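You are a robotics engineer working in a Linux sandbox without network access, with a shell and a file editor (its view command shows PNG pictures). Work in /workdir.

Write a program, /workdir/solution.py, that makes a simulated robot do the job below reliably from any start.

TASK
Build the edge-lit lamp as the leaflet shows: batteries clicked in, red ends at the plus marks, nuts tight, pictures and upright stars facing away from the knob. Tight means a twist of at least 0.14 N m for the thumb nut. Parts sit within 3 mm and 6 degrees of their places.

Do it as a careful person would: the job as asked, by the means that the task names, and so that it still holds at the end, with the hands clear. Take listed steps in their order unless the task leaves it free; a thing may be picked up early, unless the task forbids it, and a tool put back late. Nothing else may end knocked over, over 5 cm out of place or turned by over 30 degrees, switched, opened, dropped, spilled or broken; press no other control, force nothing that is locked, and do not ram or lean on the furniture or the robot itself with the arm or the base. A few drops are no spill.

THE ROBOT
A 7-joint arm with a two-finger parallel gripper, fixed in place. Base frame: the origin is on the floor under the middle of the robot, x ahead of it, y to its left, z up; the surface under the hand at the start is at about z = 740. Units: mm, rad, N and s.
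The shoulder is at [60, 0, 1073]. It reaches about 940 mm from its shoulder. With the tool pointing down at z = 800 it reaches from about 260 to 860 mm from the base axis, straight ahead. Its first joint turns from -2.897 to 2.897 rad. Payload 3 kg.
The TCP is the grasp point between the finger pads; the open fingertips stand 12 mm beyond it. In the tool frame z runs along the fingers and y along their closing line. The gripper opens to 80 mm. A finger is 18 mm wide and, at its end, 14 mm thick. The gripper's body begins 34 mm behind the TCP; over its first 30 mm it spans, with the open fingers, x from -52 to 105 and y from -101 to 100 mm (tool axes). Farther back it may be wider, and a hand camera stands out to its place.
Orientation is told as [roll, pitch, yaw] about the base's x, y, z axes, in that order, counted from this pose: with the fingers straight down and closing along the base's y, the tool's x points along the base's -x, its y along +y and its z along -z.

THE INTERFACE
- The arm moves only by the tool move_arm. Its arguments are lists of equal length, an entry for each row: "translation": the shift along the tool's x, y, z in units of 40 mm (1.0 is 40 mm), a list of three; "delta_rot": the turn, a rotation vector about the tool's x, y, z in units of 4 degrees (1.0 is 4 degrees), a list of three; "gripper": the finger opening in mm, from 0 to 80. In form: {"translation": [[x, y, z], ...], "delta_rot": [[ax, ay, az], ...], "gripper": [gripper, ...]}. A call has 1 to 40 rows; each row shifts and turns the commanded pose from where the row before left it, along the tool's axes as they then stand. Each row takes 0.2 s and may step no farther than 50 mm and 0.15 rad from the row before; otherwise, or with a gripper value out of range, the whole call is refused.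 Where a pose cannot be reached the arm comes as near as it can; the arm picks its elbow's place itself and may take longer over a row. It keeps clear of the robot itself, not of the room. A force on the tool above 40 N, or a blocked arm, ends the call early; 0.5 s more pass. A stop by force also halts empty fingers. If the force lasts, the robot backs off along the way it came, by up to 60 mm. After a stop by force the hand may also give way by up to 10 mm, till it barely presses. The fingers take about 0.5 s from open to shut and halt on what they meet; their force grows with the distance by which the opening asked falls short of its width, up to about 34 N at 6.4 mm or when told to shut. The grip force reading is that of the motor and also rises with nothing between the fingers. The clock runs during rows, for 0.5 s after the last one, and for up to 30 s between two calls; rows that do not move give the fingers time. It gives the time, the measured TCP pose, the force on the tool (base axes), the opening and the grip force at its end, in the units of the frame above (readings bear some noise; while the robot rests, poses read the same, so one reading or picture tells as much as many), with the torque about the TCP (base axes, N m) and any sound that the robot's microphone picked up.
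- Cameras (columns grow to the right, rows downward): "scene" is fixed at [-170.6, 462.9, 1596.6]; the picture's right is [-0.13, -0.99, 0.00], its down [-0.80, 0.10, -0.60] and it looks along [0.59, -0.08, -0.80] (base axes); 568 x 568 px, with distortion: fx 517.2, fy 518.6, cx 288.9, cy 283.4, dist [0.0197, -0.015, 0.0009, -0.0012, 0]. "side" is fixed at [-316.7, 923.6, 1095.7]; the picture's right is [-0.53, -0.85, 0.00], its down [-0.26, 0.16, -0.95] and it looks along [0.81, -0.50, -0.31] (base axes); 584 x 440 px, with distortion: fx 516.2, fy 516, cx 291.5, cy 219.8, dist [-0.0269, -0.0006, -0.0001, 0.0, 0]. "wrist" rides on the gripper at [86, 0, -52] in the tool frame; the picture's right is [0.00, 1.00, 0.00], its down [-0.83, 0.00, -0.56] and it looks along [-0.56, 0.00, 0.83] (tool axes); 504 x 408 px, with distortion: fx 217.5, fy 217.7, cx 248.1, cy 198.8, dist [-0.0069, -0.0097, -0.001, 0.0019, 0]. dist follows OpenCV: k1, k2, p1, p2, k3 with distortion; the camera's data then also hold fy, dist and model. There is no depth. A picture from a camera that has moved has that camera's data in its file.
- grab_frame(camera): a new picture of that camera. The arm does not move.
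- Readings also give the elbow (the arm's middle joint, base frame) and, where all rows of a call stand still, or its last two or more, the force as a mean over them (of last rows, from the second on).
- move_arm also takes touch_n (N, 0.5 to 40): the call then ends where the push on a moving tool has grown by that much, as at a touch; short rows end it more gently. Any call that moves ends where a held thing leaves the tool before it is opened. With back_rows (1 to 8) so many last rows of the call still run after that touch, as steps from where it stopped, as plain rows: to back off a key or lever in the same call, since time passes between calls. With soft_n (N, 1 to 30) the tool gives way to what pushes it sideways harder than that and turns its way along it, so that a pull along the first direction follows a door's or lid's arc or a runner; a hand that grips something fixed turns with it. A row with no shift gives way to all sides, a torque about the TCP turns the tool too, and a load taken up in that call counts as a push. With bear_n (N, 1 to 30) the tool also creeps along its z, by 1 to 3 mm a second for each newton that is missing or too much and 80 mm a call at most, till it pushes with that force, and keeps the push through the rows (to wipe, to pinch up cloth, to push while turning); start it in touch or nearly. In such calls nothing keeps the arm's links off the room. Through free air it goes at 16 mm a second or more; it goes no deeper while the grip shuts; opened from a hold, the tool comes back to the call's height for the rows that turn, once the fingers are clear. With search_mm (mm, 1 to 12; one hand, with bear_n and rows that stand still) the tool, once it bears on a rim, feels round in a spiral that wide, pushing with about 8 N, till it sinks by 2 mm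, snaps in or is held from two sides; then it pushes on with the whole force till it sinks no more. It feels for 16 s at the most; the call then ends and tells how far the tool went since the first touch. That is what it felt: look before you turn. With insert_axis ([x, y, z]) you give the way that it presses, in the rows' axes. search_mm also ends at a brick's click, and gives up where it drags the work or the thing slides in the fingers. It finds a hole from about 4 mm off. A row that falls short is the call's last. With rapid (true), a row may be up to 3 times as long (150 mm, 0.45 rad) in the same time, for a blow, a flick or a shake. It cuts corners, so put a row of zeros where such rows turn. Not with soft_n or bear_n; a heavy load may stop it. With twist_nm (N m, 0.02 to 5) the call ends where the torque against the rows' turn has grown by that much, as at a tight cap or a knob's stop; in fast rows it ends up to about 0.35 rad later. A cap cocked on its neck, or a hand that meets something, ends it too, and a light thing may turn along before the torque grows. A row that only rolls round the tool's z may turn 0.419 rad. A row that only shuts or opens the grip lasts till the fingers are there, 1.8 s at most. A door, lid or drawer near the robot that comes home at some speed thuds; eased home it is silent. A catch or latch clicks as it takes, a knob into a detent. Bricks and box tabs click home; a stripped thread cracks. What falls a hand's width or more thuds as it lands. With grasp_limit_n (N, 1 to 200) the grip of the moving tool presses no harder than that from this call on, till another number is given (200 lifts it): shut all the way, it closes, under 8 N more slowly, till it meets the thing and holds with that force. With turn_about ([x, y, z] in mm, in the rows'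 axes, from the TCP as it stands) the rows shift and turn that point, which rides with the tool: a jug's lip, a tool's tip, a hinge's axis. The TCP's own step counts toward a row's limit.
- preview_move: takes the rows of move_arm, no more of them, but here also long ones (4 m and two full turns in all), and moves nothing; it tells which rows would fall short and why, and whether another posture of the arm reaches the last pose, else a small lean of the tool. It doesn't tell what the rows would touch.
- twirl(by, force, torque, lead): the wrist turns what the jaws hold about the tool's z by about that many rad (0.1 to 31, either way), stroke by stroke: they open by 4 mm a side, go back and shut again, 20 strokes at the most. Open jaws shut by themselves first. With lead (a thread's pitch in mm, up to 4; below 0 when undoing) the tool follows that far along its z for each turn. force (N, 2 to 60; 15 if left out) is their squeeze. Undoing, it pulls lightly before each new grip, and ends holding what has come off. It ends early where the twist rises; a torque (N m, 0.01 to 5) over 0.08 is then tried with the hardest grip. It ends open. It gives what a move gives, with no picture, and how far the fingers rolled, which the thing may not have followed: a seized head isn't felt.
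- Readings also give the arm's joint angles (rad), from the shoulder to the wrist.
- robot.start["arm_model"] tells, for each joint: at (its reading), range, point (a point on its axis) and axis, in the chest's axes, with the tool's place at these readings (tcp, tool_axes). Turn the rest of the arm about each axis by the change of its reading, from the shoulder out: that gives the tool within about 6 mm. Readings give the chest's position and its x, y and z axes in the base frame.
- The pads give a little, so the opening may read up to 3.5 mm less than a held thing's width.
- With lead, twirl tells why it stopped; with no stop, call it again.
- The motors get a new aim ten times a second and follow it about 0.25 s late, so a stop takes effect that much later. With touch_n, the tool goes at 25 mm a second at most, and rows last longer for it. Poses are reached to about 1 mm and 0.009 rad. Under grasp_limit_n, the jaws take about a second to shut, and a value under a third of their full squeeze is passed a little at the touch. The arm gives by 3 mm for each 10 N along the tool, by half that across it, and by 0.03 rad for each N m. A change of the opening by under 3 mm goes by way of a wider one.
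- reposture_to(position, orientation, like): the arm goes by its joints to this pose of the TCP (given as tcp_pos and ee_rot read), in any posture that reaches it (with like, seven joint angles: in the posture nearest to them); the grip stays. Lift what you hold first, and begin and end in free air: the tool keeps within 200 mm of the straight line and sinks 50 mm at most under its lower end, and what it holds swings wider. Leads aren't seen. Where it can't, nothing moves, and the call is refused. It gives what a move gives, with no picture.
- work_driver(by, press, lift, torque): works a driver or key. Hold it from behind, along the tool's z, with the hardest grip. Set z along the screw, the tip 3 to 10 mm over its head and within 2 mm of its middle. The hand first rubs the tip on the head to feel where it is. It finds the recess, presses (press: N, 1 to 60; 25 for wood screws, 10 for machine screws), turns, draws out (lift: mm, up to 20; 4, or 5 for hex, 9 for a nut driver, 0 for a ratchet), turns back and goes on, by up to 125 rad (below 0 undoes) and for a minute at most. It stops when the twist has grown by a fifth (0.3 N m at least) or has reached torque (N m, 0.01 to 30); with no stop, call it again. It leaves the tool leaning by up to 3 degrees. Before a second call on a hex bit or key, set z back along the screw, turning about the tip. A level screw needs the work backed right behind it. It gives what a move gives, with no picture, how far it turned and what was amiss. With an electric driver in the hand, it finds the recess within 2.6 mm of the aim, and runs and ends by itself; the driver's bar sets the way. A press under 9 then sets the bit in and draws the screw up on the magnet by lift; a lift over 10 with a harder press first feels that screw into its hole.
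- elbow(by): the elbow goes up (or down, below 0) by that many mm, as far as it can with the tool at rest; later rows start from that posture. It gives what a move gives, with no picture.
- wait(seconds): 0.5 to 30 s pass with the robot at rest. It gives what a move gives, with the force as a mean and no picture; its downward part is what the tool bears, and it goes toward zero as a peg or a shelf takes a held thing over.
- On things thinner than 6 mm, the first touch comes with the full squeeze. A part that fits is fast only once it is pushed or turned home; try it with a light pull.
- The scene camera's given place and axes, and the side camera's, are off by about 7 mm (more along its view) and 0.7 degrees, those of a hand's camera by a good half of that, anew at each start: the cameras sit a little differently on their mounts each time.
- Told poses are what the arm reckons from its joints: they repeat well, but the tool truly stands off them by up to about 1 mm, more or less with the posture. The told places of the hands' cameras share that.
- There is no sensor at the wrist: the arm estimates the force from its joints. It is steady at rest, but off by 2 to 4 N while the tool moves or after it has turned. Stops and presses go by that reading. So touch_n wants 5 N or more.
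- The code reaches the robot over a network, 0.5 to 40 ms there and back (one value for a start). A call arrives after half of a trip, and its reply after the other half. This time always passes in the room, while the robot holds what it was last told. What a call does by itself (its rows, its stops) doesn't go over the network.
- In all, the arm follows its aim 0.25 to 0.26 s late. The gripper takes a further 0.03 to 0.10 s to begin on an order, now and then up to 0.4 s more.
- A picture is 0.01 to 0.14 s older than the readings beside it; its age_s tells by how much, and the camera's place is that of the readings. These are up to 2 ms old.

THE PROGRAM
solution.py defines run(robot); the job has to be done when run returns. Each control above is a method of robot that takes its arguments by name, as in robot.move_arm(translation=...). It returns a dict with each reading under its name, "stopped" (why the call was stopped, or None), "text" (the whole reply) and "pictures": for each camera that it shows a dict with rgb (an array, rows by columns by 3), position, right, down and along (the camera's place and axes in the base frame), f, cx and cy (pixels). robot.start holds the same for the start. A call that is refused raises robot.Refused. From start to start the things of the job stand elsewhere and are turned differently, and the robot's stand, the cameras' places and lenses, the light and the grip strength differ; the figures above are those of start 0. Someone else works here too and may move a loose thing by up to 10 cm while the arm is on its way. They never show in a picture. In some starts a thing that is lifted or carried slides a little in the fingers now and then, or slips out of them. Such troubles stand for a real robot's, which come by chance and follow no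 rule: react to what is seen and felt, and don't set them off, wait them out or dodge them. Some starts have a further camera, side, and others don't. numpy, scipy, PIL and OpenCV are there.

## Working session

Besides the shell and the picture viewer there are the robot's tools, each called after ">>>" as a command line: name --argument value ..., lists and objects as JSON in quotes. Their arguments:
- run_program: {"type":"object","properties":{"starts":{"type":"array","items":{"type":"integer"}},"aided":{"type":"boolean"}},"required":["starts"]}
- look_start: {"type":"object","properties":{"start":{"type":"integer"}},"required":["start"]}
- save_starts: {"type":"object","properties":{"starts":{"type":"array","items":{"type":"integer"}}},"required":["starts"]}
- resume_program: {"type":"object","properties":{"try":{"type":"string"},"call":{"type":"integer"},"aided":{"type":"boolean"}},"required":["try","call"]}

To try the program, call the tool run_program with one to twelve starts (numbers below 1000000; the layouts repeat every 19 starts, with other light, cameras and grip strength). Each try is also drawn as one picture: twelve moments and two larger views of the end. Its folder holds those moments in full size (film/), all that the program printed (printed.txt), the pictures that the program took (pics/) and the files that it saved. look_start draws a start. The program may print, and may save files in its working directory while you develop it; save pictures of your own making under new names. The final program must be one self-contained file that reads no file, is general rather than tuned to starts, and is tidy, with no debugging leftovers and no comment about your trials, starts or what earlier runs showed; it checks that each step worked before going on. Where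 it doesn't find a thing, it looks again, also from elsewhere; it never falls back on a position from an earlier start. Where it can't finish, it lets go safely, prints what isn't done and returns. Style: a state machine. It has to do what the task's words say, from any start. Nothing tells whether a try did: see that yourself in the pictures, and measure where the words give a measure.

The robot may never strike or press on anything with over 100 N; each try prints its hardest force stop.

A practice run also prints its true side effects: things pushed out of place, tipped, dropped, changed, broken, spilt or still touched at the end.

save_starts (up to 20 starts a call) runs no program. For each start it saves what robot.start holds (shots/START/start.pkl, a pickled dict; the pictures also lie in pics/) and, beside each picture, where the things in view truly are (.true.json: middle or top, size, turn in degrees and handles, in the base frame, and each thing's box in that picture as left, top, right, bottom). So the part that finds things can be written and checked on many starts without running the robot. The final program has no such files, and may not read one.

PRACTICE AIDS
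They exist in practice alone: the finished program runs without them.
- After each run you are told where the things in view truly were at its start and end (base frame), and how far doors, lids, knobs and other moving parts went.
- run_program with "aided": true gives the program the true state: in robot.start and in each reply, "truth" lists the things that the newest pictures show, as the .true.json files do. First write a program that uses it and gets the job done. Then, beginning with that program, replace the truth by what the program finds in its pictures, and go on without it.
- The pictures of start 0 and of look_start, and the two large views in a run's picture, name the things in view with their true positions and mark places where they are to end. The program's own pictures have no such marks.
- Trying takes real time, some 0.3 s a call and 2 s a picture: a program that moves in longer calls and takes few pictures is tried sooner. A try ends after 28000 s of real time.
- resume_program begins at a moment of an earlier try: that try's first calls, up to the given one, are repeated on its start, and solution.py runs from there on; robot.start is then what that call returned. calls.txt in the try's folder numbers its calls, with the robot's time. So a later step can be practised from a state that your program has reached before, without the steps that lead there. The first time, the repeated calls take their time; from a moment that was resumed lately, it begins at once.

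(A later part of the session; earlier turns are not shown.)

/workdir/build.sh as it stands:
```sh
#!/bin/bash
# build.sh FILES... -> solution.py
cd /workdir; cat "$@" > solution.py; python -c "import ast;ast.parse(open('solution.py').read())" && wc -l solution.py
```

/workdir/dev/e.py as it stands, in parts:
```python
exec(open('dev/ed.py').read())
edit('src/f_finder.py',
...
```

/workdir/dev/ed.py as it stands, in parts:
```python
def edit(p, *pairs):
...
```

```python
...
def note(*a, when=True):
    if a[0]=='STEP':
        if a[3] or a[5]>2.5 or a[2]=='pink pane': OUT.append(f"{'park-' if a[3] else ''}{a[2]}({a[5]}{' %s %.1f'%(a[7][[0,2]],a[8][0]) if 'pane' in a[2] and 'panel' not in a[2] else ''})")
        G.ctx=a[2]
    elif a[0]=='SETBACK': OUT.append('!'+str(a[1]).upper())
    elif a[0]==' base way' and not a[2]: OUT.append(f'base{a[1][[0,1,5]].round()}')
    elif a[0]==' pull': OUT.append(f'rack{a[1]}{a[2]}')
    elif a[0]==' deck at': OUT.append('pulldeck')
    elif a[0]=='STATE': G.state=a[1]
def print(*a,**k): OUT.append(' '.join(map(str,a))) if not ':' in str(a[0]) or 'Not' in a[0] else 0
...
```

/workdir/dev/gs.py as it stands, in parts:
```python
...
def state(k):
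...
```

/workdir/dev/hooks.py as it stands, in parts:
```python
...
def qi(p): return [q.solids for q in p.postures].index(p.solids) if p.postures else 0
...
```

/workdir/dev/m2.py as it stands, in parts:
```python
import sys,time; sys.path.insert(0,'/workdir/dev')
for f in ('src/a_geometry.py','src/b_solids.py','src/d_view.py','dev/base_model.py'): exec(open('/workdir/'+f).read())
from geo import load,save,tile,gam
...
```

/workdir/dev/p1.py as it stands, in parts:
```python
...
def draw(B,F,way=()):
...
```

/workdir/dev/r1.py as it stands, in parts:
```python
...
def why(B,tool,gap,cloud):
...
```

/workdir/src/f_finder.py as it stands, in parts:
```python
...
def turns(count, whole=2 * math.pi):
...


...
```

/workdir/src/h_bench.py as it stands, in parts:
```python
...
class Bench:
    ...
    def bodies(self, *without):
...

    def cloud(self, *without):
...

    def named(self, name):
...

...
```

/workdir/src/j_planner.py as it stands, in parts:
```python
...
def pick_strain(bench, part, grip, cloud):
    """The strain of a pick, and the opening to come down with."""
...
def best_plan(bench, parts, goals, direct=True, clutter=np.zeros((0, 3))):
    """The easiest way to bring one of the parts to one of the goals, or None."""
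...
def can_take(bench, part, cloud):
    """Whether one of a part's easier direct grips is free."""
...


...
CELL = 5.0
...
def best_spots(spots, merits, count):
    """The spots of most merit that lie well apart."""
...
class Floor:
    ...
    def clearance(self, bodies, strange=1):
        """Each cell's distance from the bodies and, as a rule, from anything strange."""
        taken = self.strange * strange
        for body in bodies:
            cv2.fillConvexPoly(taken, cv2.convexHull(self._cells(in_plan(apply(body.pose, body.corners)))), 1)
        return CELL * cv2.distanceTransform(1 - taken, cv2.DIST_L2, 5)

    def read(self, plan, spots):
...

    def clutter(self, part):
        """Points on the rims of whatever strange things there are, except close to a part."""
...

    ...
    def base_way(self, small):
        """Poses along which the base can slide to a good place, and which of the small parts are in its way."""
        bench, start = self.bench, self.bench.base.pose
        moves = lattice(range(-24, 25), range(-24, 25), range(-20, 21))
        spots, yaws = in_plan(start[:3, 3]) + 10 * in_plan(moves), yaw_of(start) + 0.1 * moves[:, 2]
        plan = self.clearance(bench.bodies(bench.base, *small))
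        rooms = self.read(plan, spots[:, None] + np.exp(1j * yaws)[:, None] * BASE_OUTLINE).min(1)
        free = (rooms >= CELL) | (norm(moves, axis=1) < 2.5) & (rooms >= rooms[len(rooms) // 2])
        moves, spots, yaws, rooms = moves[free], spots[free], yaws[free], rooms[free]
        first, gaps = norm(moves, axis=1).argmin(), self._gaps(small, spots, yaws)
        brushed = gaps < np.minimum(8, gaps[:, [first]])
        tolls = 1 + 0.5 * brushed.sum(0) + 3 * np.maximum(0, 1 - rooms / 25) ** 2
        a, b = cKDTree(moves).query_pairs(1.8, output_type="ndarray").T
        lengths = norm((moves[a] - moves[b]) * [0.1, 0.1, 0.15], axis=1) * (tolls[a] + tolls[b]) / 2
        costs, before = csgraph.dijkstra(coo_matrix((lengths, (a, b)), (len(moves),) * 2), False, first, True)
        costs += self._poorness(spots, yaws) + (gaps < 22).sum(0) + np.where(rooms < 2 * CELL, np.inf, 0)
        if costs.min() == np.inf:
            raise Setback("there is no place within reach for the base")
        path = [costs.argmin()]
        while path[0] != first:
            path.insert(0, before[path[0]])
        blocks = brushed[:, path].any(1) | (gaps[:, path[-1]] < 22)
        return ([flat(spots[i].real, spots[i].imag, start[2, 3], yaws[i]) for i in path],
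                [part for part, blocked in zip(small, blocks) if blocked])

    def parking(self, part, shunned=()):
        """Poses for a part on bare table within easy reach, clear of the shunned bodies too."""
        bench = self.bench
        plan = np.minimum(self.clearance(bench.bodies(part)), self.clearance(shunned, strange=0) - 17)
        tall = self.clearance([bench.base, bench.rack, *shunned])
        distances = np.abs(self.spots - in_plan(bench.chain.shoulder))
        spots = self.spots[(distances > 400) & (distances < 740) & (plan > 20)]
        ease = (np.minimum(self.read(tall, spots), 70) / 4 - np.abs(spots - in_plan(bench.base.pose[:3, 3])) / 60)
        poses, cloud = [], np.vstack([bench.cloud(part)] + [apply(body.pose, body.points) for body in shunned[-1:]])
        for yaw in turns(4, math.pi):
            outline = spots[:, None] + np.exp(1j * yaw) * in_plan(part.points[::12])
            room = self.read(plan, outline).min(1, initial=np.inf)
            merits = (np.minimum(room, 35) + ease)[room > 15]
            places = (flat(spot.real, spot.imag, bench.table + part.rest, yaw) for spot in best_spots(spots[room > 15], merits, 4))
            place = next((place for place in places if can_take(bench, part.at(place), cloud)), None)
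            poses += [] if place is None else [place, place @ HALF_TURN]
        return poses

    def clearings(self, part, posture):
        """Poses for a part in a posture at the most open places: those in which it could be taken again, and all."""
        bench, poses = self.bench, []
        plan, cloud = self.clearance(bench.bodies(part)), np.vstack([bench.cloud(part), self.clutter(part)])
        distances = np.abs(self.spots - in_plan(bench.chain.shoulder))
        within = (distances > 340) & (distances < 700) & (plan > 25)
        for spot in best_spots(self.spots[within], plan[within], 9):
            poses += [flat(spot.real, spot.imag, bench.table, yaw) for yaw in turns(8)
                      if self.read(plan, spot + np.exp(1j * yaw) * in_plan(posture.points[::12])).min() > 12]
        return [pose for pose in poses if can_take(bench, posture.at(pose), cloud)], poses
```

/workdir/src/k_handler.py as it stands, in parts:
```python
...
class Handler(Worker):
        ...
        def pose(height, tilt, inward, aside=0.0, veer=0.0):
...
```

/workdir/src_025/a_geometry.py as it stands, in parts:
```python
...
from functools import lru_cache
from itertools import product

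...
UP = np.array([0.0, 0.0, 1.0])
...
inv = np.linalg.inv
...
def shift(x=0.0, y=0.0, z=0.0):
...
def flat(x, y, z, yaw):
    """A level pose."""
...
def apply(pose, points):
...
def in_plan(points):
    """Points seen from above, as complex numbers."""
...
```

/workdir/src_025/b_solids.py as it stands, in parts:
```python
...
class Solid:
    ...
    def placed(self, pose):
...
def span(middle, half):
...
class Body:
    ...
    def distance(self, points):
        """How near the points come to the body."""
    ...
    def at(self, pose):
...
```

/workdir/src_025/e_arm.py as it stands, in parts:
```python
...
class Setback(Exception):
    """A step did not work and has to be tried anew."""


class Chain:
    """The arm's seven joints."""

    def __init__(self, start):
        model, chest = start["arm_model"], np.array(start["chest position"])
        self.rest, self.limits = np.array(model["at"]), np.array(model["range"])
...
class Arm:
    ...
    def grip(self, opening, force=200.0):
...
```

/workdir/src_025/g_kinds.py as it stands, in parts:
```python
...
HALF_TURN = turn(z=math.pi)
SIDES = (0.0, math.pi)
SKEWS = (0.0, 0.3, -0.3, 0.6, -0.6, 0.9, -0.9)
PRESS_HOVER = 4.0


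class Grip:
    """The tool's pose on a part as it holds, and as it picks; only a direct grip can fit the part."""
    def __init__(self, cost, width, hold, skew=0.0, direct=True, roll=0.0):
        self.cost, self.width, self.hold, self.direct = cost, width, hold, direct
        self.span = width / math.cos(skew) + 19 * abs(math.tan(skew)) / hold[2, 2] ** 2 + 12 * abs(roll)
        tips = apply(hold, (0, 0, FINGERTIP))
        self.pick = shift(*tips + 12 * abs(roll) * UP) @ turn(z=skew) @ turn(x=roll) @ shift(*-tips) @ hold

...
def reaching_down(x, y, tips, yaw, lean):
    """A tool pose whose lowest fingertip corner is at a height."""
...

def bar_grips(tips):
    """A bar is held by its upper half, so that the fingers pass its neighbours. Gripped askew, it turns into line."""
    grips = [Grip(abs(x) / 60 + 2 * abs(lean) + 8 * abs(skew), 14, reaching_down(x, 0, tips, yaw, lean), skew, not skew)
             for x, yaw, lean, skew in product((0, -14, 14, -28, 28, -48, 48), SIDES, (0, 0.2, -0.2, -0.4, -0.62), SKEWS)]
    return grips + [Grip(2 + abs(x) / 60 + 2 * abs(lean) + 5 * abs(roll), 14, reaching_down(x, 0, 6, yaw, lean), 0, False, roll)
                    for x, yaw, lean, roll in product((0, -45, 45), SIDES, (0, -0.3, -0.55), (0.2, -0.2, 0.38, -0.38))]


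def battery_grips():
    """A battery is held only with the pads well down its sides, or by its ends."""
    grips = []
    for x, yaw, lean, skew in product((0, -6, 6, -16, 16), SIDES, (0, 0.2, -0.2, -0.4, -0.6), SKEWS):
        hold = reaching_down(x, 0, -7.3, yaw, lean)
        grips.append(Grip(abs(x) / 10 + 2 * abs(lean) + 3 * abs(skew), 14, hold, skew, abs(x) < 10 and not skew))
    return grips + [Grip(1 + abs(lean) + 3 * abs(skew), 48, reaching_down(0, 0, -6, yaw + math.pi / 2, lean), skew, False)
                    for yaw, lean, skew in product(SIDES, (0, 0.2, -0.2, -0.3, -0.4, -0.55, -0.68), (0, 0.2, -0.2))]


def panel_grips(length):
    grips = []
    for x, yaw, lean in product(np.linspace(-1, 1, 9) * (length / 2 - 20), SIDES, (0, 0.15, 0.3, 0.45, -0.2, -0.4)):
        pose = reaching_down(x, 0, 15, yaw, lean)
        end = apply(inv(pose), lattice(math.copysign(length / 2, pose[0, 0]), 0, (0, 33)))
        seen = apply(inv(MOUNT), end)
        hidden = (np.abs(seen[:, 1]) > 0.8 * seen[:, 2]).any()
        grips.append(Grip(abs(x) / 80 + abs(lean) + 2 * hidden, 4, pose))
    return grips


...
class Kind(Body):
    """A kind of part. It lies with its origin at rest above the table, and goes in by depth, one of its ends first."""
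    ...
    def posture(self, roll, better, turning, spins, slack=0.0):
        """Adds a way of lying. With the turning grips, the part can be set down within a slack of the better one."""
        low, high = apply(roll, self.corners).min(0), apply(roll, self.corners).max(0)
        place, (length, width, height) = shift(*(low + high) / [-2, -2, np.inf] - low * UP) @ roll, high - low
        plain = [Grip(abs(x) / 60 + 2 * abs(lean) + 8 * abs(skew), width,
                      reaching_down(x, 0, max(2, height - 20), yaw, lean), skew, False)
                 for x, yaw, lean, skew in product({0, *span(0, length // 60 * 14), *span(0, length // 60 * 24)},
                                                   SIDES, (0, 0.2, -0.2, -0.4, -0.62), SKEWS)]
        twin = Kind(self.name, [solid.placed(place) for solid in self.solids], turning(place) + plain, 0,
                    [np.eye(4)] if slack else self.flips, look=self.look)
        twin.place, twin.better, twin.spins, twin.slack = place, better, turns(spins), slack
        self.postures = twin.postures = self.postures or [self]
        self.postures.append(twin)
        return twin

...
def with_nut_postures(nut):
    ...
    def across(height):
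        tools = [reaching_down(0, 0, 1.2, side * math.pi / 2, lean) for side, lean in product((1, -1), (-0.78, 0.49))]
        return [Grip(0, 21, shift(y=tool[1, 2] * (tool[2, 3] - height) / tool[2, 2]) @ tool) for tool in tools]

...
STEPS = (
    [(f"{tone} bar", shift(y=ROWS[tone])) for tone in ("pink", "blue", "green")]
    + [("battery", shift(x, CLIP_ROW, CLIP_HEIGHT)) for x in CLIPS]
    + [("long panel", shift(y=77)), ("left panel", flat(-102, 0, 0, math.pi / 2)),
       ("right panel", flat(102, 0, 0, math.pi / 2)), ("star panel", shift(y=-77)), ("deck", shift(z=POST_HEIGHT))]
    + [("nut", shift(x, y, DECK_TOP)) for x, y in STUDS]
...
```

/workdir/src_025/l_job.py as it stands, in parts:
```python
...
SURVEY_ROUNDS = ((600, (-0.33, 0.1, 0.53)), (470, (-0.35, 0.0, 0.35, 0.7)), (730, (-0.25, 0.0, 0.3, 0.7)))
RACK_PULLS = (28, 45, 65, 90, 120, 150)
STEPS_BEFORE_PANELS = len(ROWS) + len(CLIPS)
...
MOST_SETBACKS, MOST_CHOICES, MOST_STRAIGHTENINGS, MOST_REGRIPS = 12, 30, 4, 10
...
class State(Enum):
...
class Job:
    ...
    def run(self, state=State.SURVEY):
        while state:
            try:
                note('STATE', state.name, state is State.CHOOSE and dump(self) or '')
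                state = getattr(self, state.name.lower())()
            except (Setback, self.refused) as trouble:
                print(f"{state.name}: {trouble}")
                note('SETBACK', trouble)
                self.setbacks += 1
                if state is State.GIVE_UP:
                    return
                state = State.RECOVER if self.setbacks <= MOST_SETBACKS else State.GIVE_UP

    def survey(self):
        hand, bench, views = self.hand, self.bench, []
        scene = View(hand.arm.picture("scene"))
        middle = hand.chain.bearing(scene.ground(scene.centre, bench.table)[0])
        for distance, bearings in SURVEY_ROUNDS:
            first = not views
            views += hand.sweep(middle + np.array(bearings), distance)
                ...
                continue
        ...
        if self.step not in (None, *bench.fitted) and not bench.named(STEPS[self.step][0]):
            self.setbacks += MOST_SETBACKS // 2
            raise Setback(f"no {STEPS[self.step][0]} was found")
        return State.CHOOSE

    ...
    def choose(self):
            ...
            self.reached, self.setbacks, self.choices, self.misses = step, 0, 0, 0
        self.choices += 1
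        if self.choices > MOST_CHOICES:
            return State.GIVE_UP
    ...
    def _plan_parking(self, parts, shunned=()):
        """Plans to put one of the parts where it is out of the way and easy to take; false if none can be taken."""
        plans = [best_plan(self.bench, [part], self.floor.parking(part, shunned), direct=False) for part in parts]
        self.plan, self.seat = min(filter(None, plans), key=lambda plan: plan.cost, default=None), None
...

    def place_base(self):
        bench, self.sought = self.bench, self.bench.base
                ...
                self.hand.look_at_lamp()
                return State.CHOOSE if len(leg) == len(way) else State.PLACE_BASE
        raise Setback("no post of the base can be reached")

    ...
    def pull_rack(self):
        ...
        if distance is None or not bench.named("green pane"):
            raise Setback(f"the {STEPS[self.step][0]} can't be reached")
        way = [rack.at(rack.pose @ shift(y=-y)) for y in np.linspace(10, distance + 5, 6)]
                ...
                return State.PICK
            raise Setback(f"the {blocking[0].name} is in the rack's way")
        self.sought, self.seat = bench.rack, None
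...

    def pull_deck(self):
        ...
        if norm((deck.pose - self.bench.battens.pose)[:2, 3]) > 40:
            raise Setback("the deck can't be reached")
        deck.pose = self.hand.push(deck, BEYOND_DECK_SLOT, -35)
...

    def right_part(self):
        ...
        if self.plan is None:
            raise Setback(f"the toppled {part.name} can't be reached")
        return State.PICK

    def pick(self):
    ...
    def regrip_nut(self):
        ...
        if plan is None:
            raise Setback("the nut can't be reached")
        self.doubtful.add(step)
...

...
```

```bash
cd /workdir; python - <<'EOF'
exec(open('dev/ed.py').read())
edit('src/j_planner.py',("return CELL * cv2.distanceTransform(1 - taken, cv2.DIST_L2, 5)","return CELL * np.minimum(cv2.distanceTransform(1 - taken, cv2.DIST_L2, 5), len(taken))"))
edit('src/g_kinds.py',
("pick = shift(*tips + 12 * abs(roll) * UP) @ turn","pick = shift(*tips + (width / 2 + 19) * abs(roll) * UP) @ turn"),
(("def bar_grips(tips):","def battery_grips"),'''def rolled_grips(width, places, tips):
    """Grips with the hand tipped to one side, for a part that lies close to something tall."""
    return [Grip(2 + abs(x) / 60 + 2 * abs(lean) + 5 * abs(roll), width, reaching_down(x, 0, tips, yaw, lean),
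                 direct=False, roll=side * roll)
            for x, yaw, lean, side, roll in product(places, SIDES, (0, -0.2, -0.35, -0.55), (-1, 1), (0.1, 0.2, 0.38))]


def bar_grips(tips):
    """A bar is held by its upper half, so that the fingers pass its neighbours. Gripped askew, it turns into line."""
    grips = [Grip(abs(x) / 60 + 2 * abs(lean) + 8 * abs(skew), 14, reaching_down(x, 0, tips, yaw, lean), skew, not skew)
             for x, yaw, lean, skew in product((0, -14, 14, -28, 28, -48, 48), SIDES, PICK_LEANS, SKEWS)]
    return grips + rolled_grips(14, (0, -45, 45), 2)


'''),
("PRESS_HOVER = 4.0\n","PICK_LEANS = (0.0, 0.2, -0.2, -0.4, -0.62)\nPRESS_HOVER = 4.0\n"),
(("    for x, yaw, lean, skew in product((0, -6, 6, -16, 16)","def panel_grips"),'''    for x, yaw, lean, skew in product((0, -6, 6, -16, 16), SIDES, PICK_LEANS, SKEWS):
        hold = reaching_down(x, 0, -7.3, yaw, lean)
        grips.append(Grip(abs(x) / 10 + 2 * abs(lean) + 3 * abs(skew), 14, hold, skew, abs(x) < 10 and not skew))
    for yaw, lean, skew in product(SIDES, (0, 0.2, -0.2, -0.3, -0.4, -0.55, -0.68), (0, 0.2, -0.2)):
        hold = reaching_down(0, 0, -6, yaw + math.pi / 2, lean)
        grips.append(Grip(1 + abs(lean) + 3 * abs(skew), 48, hold, skew, False))
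    return grips + [grip for grip in rolled_grips(14, (0, -12, 12), -7.3) if grip.span < 17]


'''),
(("        plain = [Grip(abs(x) / 60","        twin.place, twin.better"),'''        twin = Kind(self.name, [solid.placed(place) for solid in self.solids],
                    turning(place) + plain_grips(*high - low), 0, [np.eye(4)] if slack else self.flips, look=self.look)
'''),
("        place, (length, width, height) = shift(*(low + high) / [-2, -2, np.inf] - low * UP) @ roll, high - low\n","        place = shift(*(low + high) / [-2, -2, np.inf] - low * UP) @ roll\n"),
("def panel_grips(length):",'''def plain_grips(length, width, height):
    """Grips with which a toppled part can be carried as it lies."""
    places, tips = {0, *span(0, length // 60 * 14), *span(0, length // 60 * 24)}, max(2, height - 20)
    across = [(width, 0.0)] + [(length, math.pi / 2)] * int(length < 60)
    return rolled_grips(width, places, tips) + [
        Grip(abs(x) / 60 + 2 * abs(lean) + 8 * abs(skew), size, reaching_down(x, 0, tips, yaw + side, lean), skew, False)
        for (size, yaw), x, side, lean, skew in product(across, places, SIDES, PICK_LEANS, SKEWS)]


def panel_grips(length):'''),
("for side, lean in product((1, -1), (-0.78, 0.49))]","for side, lean in ((1, 0.49), (-1, -0.78))]"),
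)
EOF
cat > dev/r3.py <<'EOF'
exec(open('/workdir/dev/r1.py').read().split("if __name__=='__main__':\n  for")[0])
print({k:[len(p.grips) for p in v.postures or [v]] for k,v in KINDS.items()})
for k in (33,56):
    B,F=state(k); part=[p for p in B.loose if qi(p)][0]; cloud=np.vstack([B.cloud(part),F.clutter(part)]); cloud=cloud[cloud[:,2]>741.5]; t=time.time()
    r=[(round(g.cost+pick_strain(B,part,g,cloud)[0],1),i) for i,g in enumerate(part.grips)]; print(k,sorted(r)[:4],time.time()-t)
    if k==56:
        for g in part.grips:
            if abs(g.span-g.width)<3 and g.hold[0,3]<-40 and g.hold[2,2]<-.9: print(g.hold[:3,3],g.pick[:3,2],g.hold[0,0].round(),why(B,part.pose@g.pick,g.span+5,cloud))
EOF
python dev/r3.py; sed -i "s/elif a\[0\]=='STATE': G.state=a\[1\]/elif a[0]=='STATE':\n        G.state=a[1]\n        if os.environ.get('TR'): sys.stdout.write(a[1]+' '+' '.join(OUT[-1:])+'\\\\n'); sys.stdout.flush()/" dev/ghost.py; TR=1 timeout 100 python dev/ghost.py 52 > /tmp/o.txt; uniq -c /tmp/o.txt | tail -20
```

```text
{'battery': [488], 'deck': [120], 'nut': [48, 190, 190], 'blue bar': [634, 190, 594, 594], 'blue pane': [432], 'pink bar': [634, 190, 594, 594], 'pink pane': [240], 'green bar': [634, 190, 594, 594], 'green pane': [336], 'left panel': [108], 'right panel': [108], 'long panel': [108], 'star panel': [108]}
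33 [(np.float64(3.2), 66), (np.float64(3.6), 44), (inf, 0), (inf, 1)] 2.4727113246917725
56 [(np.float64(2.0), 37), (np.float64(2.2), 20), (np.float64(2.2), 23), (np.float64(2.6), 10)] 3.315720796585083
[-48.   0.  14.] [ 0.  0. -1.] -1.0 slack41 over-64 f-1.6 p16.2 arm40
[-48.   0.  14.] [ 0.  0. -1.] 1.0 slack41 over-47 f-1.6 p20.0 arm40
[-48.     0.    15.65] [ 0.2   0.   -0.98] -1.0 slack70 over-72 f-1.5 p8.1 arm40
[-48.     0.    15.65] [-0.2   0.   -0.98] -1.0 slack7 over-57 f-2.6 p11.5 arm40
[-48.     0.    15.65] [-0.2   0.   -0.98] 1.0 slack7 over-27 f-2.6 p19.1 arm40
[-48.     0.    15.65] [ 0.2  -0.   -0.98] 1.0 slack70 over-71 f-1.5 p16.0 arm40
[-48.     0.    16.75] [-0.39  0.   -0.92] -1.0 slack-30 over-42 f-2.4 p9.6 nojoints
[-48.     0.    16.75] [ 0.39 -0.   -0.92] 1.0 slack93 over-79 f-1.5 p11.0 arm40
[-48.   0.  14.] [ 0.  -0.1 -1. ] -1.0 slack30 over-57 f-1.5 p14.8 arm40
[-48.   0.  14.] [ 0.   0.1 -1. ] -1.0 slack52 over-73 f-2.8 p11.2 arm40
[-48.   0.  14.] [ 0.  -0.1 -1. ] 1.0 slack30 over-44 f-1.5 p14.8 arm40
[-48.   0.  14.] [ 0.   0.1 -1. ] 1.0 slack52 over-53 f-2.8 p11.2 arm40
[-48.     0.    15.65] [-0.2  -0.1  -0.98] -1.0 slack-4 over-50 f-1.2 p11.2 arm40
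[-48.     0.    15.65] [-0.2   0.1  -0.98] -1.0 slack19 over-66 f-2.7 p7.8 arm40
[-48.     0.    15.65] [ 0.2  -0.1  -0.98] 1.0 slack60 over-65 f-1.3 p11.5 arm40
[-48.     0.    15.65] [ 0.2   0.1  -0.98] 1.0 slack80 over-78 f-2.6 p8.1 arm40
[-48.   0.  14.] [ 0.   -0.2  -0.98] -1.0 slack18 over-51 f0.5 p7.0 arm40
[-48.   0.  14.] [ 0.    0.2  -0.98] -1.0 slack62 over-83 f-3.7 p3.4 arm40
[-48.   0.  14.] [ 0.   -0.2  -0.98] 1.0 slack18 over-40 f0.5 p7.0 arm40
[-48.   0.  14.] [ 0.    0.2  -0.98] 1.0 slack62 over-58 f-3.7 p3.4 arm40
[-48.     0.    16.53] [-0.34 -0.09 -0.93] -1.0 slack-31 over-39 f-1.3 p9.3 nojoints
[-48.     0.    16.53] [-0.34  0.09 -0.93] -1.0 slack-9 over-58 f-3.3 p7.7 nojoints
[-48.     0.    16.53] [ 0.34 -0.09 -0.93] 1.0 slack79 over-71 f-1.4 p8.3 arm40
[-48.     0.    16.53] [ 0.34  0.09 -0.93] 1.0 slack97 over-87 f-2.4 p5.4 arm40
[-48.     0.    15.65] [-0.2  -0.19 -0.96] -1.0 slack-16 over-42 f1.6 p5.3 nojoints
[-48.     0.    15.65] [-0.2   0.19 -0.96] -1.0 slack29 over-76 f-3.2 p5.9 arm40
[-48.     0.    15.65] [ 0.2  -0.19 -0.96] 1.0 slack49 over-59 f1.2 p4.9 arm40
[-48.     0.    15.65] [ 0.2   0.19 -0.96] 1.0 slack89 over-84 f-3.3 p1.5 arm40
[-48.     0.    16.53] [-0.34 -0.19 -0.92] -1.0 slack-43 over-30 f1.3 p3.5 nojoints
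[-48.     0.    16.53] [-0.34  0.19 -0.92] -1.0 slack1 over-69 f-3.1 p4.0 arm40
[-48.     0.    16.53] [ 0.34 -0.19 -0.92] 1.0 slack69 over-64 f1.5 p2.3 arm40
[-48.     0.    16.53] [ 0.34  0.19 -0.92] 1.0 slack105 over-97 f-3.0 p0.8 arm40
      1 CHOOSE pulldeck
      1 SEARCH pulldeck
      1 CHOOSE pulldeck
      1 PULL_RACK pulldeck
      1 CHOOSE rack65[]
      1 PICK rack65[]
      1 FIT rack65[]
      1 VERIFY rack65[]
      1 CHOOSE rack65[]
      1 PICK rack65[]
      1 FIT pink pane(1.0 [ 21. 109.] 0.0)
      1 VERIFY pink pane(1.0 [ 21. 109.] 0.0)
      1 CHOOSE pink pane(1.0 [ 21. 109.] 0.0)
      1 PICK pink pane(1.0 [ 21. 109.] 0.0)
      1 FIT green pane(4.3 [-55.  77.] 0.6)
      1 VERIFY green pane(4.3 [-55.  77.] 0.6)
      1 CHOOSE green pane(4.3 [-55.  77.] 0.6)
      2 RETURN_RACK green pane(4.3 [-55.  77.] 0.6)
      1 FINISH green pane(4.3 [-55.  77.] 0.6)
      1 52/14: ok parks6 23s
```

```bash
cd /workdir; python - <<'EOF'
exec(open('dev/ed.py').read())
edit('src/e_arm.py',('''    """A step did not work and has to be tried anew."""
''','''    """A step did not work and has to be tried anew."""
    weight = 1


class DeadEnd(Setback):
    """No way was found to do a step, which only a fresh look can change."""
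    weight = 3
'''))
edit('src/l_job.py',
("                self.setbacks += 1\n","                self.setbacks += getattr(trouble, \"weight\", 1)\n"),
("            self.setbacks += MOST_SETBACKS // 2\n            raise Setback(f\"no {STEPS[self.step][0]} was found\")","            raise DeadEnd(f\"no {STEPS[self.step][0]} was found\")"),
("return State.CHOOSE if len(leg) == len(way) else State.PLACE_BASE","self.choices += 1\n                return State.PLACE_BASE if len(leg) < len(way) and self.choices < MOST_CHOICES else State.CHOOSE"),
('raise Setback("no post of the base can be reached")','raise DeadEnd("no post of the base can be reached")'),
("raise Setback(f\"the {STEPS[self.step][0]} can't be reached\")","raise DeadEnd(f\"the {STEPS[self.step][0]} can't be reached\")"),
("raise Setback(f\"the {blocking[0].name} is in the rack's way\")","raise DeadEnd(f\"the {blocking[0].name} is in the rack's way\")"),
("raise Setback(\"the deck can't be reached\")","raise DeadEnd(\"the deck can't be reached\")"),
("raise Setback(f\"the toppled {part.name} can't be reached\")","raise DeadEnd(f\"the toppled {part.name} can't be reached\")"),
("raise Setback(\"the nut can't be reached\")","raise DeadEnd(\"the nut can't be reached\")"),
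)
edit('src/j_planner.py',('raise Setback("there is no place within reach for the base")','raise DeadEnd("there is no place within reach for the base")'))
EOF
timeout 560 python dev/ghost.py 7 26 45 33 44 53 56 > /tmp/o.txt 2>&1; cut -c1-400 /tmp/o.txt
```

```text
26/7: ok parks6 32s
7/7: park-nut(0.0) park-nut(0.0) park-nut(0.0) base[   56.    58. -1600.] park-pink bar(8.2) [FIT battery: finger=-1.6] park-battery(2.7) rack150[] park-battery(4.4) pink pane(0.6 [ 21. 109.] -0.3) green pane(4.3 [-55.  77.] 0.6) The lamp is built. 33s
33/14: ok parks6 30s
45/7: park-nut(0.0) base[27. 61.  0.] park-pink bar(7.6) <move pink bar 0> park-pink bar(3.0) park-battery(3.7) rack150[] park-battery(4.4) !THE NUT CAN'T BE REACHED Not done: nut, blue pane, pink pane, green pane 44s
44/6: ok parks4 22s
53/15: ok parks6 32s
56/18: park-pink bar(0.0) park-nut(0.0) park-nut(0.1) park-battery(0.0) <drop blue bar 3> park-nut(0.1) base[ -37. -154. 1300.] !THE TOPPLED BLUE BAR CAN'T BE REACHED Not done: blue bar, green bar, battery, battery, battery, long panel, left panel, right panel, star panel, deck, nut, nut, nut, nut, blue pane, pink pane, green pane 46s
```

```bash
cd /workdir; cat > dev/r4.py <<'EOF'
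exec(open('/workdir/dev/r1.py').read().split("if __name__=='__main__':\n  for")[0])
B,F=state(45); ims=[np.ascontiguousarray(draw(B,F))]
for p in B.named('nut'):
    print(p.pose[:3,3],apply(inv(B.base.pose),p.pose[:3,3]),CH.distance(p.pose[:3,3]))
    cloud=B.cloud(p); print(sorted(round(g.cost+pick_strain(B,p,g,cloud)[0],1) for g in p.grips)[:5], len(F.parking(p)))
B,F=state(56); part=[p for p in B.loose if qi(p)][0]
for post in (part.better,part): print([len(x) for x in F.clearings(part,post)])
ims.append(np.ascontiguousarray(draw(B,F))); out(ims,2)
EOF
python dev/r4.py
```

```text
[425.98 408.68 740.1 ] [ -0.36 117.14 -11.  ] 548.58981342259
[np.float64(1.4), np.float64(2.0), inf, inf, inf] 8
[15, 40]
[0, 0]
```

```bash
cd /workdir; python - <<'EOF'
exec(open('dev/ed.py').read())
edit('src/l_job.py',("RACK_PULLS = (28, 45, 65, 90, 120, 150)","RACK_PULLS = (28, 45, 65, 90, 110, 130, 150)"))
edit('src/j_planner.py',("""        within = (distances > 340) & (distances < 700) & (plan > 25)
        for spot in best_spots(self.spots[within], plan[within], 9):""","""        within = (distances > 340) & (distances < 780) & (plan > 20)
        for spot in best_spots(self.spots[within], (plan - np.maximum(0, distances - 700) / 2)[within], 12):"""))
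EOF
cat >> dev/r4.py <<'EOF'
B,F=state(45); p=B.named('nut')[0]; cloud=B.cloud(p)
gs=[g for g in p.grips if pick_strain(B,p,g,cloud)[0]<9]
for goal in F.parking(p): print(goal[:3,3],[why(B,goal@g.hold,21,cloud) for g in gs])
print(best_plan(B,[p],F.parking(p),False))
EOF
python dev/r4.py
```

```text
[425.98 408.68 740.1 ] [ -0.36 117.14 -11.  ] 548.58981342259
[np.float64(1.4), np.float64(2.0), inf, inf, inf] 8
[39, 96]
[2, 26]
[651.39 396.38 740.1 ] ['slack117 over-113 f29.5 p-14.6 nojoints', 'slack139 over-130 f30.4 p-20.0 nojoints']
[651.39 396.38 740.1 ] ['slack34 over-101 f26.4 p-3.1 arm40', 'slack-6 over-87 f24.3 p-7.0 arm40']
[651.39 396.38 740.1 ] ['slack92 over-81 f31.8 p-12.0 arm11', 'slack98 over-84 f27.8 p-26.3 arm-5']
[651.39 396.38 740.1 ] ['slack62 over-71 f23.8 p-3.0 arm40', 'slack44 over-67 f17.8 p-7.1 arm40']
[651.39 396.38 740.1 ] ['slack56 over-72 f26.3 p-21.0 arm16', 'slack34 over-68 f25.4 p-30.0 arm9']
[651.39 396.38 740.1 ] ['slack97 over-84 f28.7 p-12.2 arm40', 'slack107 over-88 f29.5 p-5.9 arm40']
[651.39 396.38 740.1 ] ['slack31 over-107 f27.3 p-2.7 arm40', 'slack-11 over-85 f28.0 p-2.0 nojoints']
[651.39 396.38 740.1 ] ['slack119 over-110 f21.9 p-26.8 arm40', 'slack142 over-134 f17.0 p-26.6 arm40']
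None
```

```bash
cd /workdir; python - <<'EOF'
exec(open('dev/ed.py').read())
edit('src/a_geometry.py',("from itertools import product","from itertools import islice, product"))
edit('src/j_planner.py',
(("    def parking(self, part, shunned=()):","    def clearings"),'''    def parking(self, part, shunned, most):
        """Poses for a part on bare table within easy reach and clear of the shunned bodies, so many for each yaw."""
        bench = self.bench
        plan = np.minimum(self.clearance(bench.bodies(part)), self.clearance(shunned, strange=0) - 17)
        tall = self.clearance([bench.base, bench.rack, *shunned])
        distances = np.abs(self.spots - in_plan(bench.chain.shoulder))
        spots = self.spots[(distances > 400) & (distances < 740) & (plan > 20)]
        ease = np.minimum(self.read(tall, spots), 70) / 4 - np.abs(spots - in_plan(bench.base.pose[:3, 3])) / 60
        poses, cloud = [], np.vstack([bench.cloud(part)] + [apply(body.pose, body.points) for body in shunned[-1:]])
        for yaw in turns(4, math.pi):
            outline = spots[:, None] + np.exp(1j * yaw) * in_plan(part.points[::12])
            room = self.read(plan, outline).min(1, initial=np.inf)
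            merits = (np.minimum(room, 35) + ease)[room > 15]
            places = (flat(spot.real, spot.imag, bench.table + part.rest, yaw)
                      for spot in best_spots(spots[room > 15], merits, most + 3))
            for place in islice((place for place in places if can_take(bench, part.at(place), cloud)), most):
                poses += [place, place @ HALF_TURN]
        return poses

'''))
edit('src/l_job.py',
(("        plans = [best_plan(self.bench, [part], self.floor.parking(part, shunned), direct=False) for part in parts]","    def place_base"),'''        for most in (1, 6):
            plans = [best_plan(self.bench, [part], self.floor.parking(part, shunned, most), False) for part in parts]
            self.plan, self.seat = min(filter(None, plans), key=lambda plan: plan.cost, default=None), None
            if self.plan:
                return True
        return False

'''))
EOF
timeout 3000 python dev/ghost.py 0:19 45 56 57:100 > /tmp/o.txt 2>&1; sort -n /tmp/o.txt | grep -v 'ok parks[0-9]* [0-9]*s' | sed 's/pink pane([^)]*)//; s/green pane([^)]*)//; s/\[[A-Z]* battery: finger=-1[^]]*\]//' | cut -c1-300; grep -c 'ok parks\|is built' /tmp/o.txt; wc -l /tmp/o.txt
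```

```text
Still running in the background as job /tmp/bash_jobs.1000/335cce72778d (pid 12254).
```

```bash
cat /tmp/bash_jobs.1000/335cce72778d/stdout
```

```text
0/0:  park-battery(2.5) rack28[]  The lamp is built. 17s
1/1: park-battery(0.0) park-nut(0.2) park-battery(1.8) base[-20. -70. 300.]  star panel(3.9)  The lamp is built. 23s
2/2: park-blue bar(0.0) base[-14. -52. 200.]  rack28[] battery(5.2)  The lamp is built. 25s
3/3: park-nut(0.1) base[ -106.    -3. -1300.]  pulldeck pulldeck  The lamp is built. 17s
4/4:  battery(3.7)  The lamp is built. 16s
5/5: park-nut(0.0) park-pink bar(0.0) base[-28. -14.   0.]  park-battery(3.7) park-nut(1.9) rack45[]   The lamp is built. 21s
6/6: base[ -17.  -39. -100.]  star panel(3.9) park-nut(0.8)   The lamp is built. 18s
7/7: park-nut(0.0) park-nut(0.0) park-nut(0.0) base[   56.    58. -1600.] park-pink bar(8.2)  park-battery(2.7) rack130[] park-battery(4.3)   The lamp is built. 76s
8/8: park-pink bar(0.3) base[-26. -30. 200.]  park-battery(3.0) [PICK battery: finger=-2.0] park-nut(1.5)  The lamp is built. 21s
9/9: base[-36.  -5.   0.]  park-nut(1.9)  [FIT pink pane: palm=-0.0] The lamp is built. 16s
10/10: park-nut(0.0) park-battery(0.0) park-pink bar(0.1) base[   5. -103.  400.]  battery(3.0) star panel(3.9) park-nut(1.4)  The lamp is built. 21s
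11/11: base[-35.  -9. 200.]  park-battery(4.9)  The lamp is built. 26s
12/12: base[ -33.  -39. -800.]  park-nut(1.4) rack65[]  The lamp is built. 21s
13/13: park-nut(0.1) park-nut(0.1) base[-27.  67. 200.]  battery(4.5) rack90[]   The lamp is built. 27s
14/14: park-nut(0.0) park-nut(0.0) park-nut(0.1) base[ -68.  -88. 1500.]  park-battery(4.6) pulldeck park-nut(1.5) rack65[]   The lamp is built. 28s
15/15: park-nut(0.0) park-battery(0.0) park-nut(0.1) base[ -38. -101.    0.]  pulldeck rack45[]  The lamp is built. 24s
16/16: park-battery(1.0) base[-28. -28. 200.]  park-battery(2.1) pulldeck  The lamp is built. 20s
17/17: park-battery(0.0) park-nut(0.0) park-battery(1.0) base[  75.  -49. 1900.]  star panel(3.9) rack28[]  [FIT pink pane: palm=-0.0] The lamp is built. 22s
18/18: park-pink bar(0.0) park-nut(0.0) park-nut(0.0) park-nut(0.1) park-battery(0.0) park-blue bar(1.2) base[ -49. -135.  200.]  battery(4.6) pulldeck rack28[]  The lamp is built. 27s
58/1: ok parks3 [FIT pink pane: palm=-0.0] 28s
65/8: ok parks3 [PICK battery: finger=-2.1] 23s
66/9: ok parks1 [FIT pink pane: palm=-0.0] 17s
74/17: park-battery(0.0) park-nut(0.0) park-battery(1.0) base[  76.  -49. 1900.] <drop blue bar 2> !THE TOPPLED BLUE BAR CAN'T BE REACHED Not done: blue bar, green bar, battery, battery, battery, long panel, left panel, right panel, star panel, deck, nut, nut, nut, nut, blue pane, pink pane, green p
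84/8: ok parks5 [PICK battery: finger=-2.0] 31s
93/17: ok parks3 [FIT pink pane: palm=-0.0] 16s
94/18: park-pink bar(0.0) park-nut(0.0) <move nut 0> park-battery(0.0) park-blue bar(1.8) base[ -59. -152.  900.] battery(3.3) pulldeck park-nut(1.5) !THE NUT CAN'T BE REACHED Not done: nut, blue pane, pink pane, green pane 153s
97/2: ok parks7 [TIGH nut: twirl=2] 40s
62
64 /tmp/o.txt
```

```bash
cd /workdir; ./build.sh src/[a-z]_*.py dev/hooks.py; rm -rf src_027; cp -r src src_027
```

```text
2418 solution.py
```

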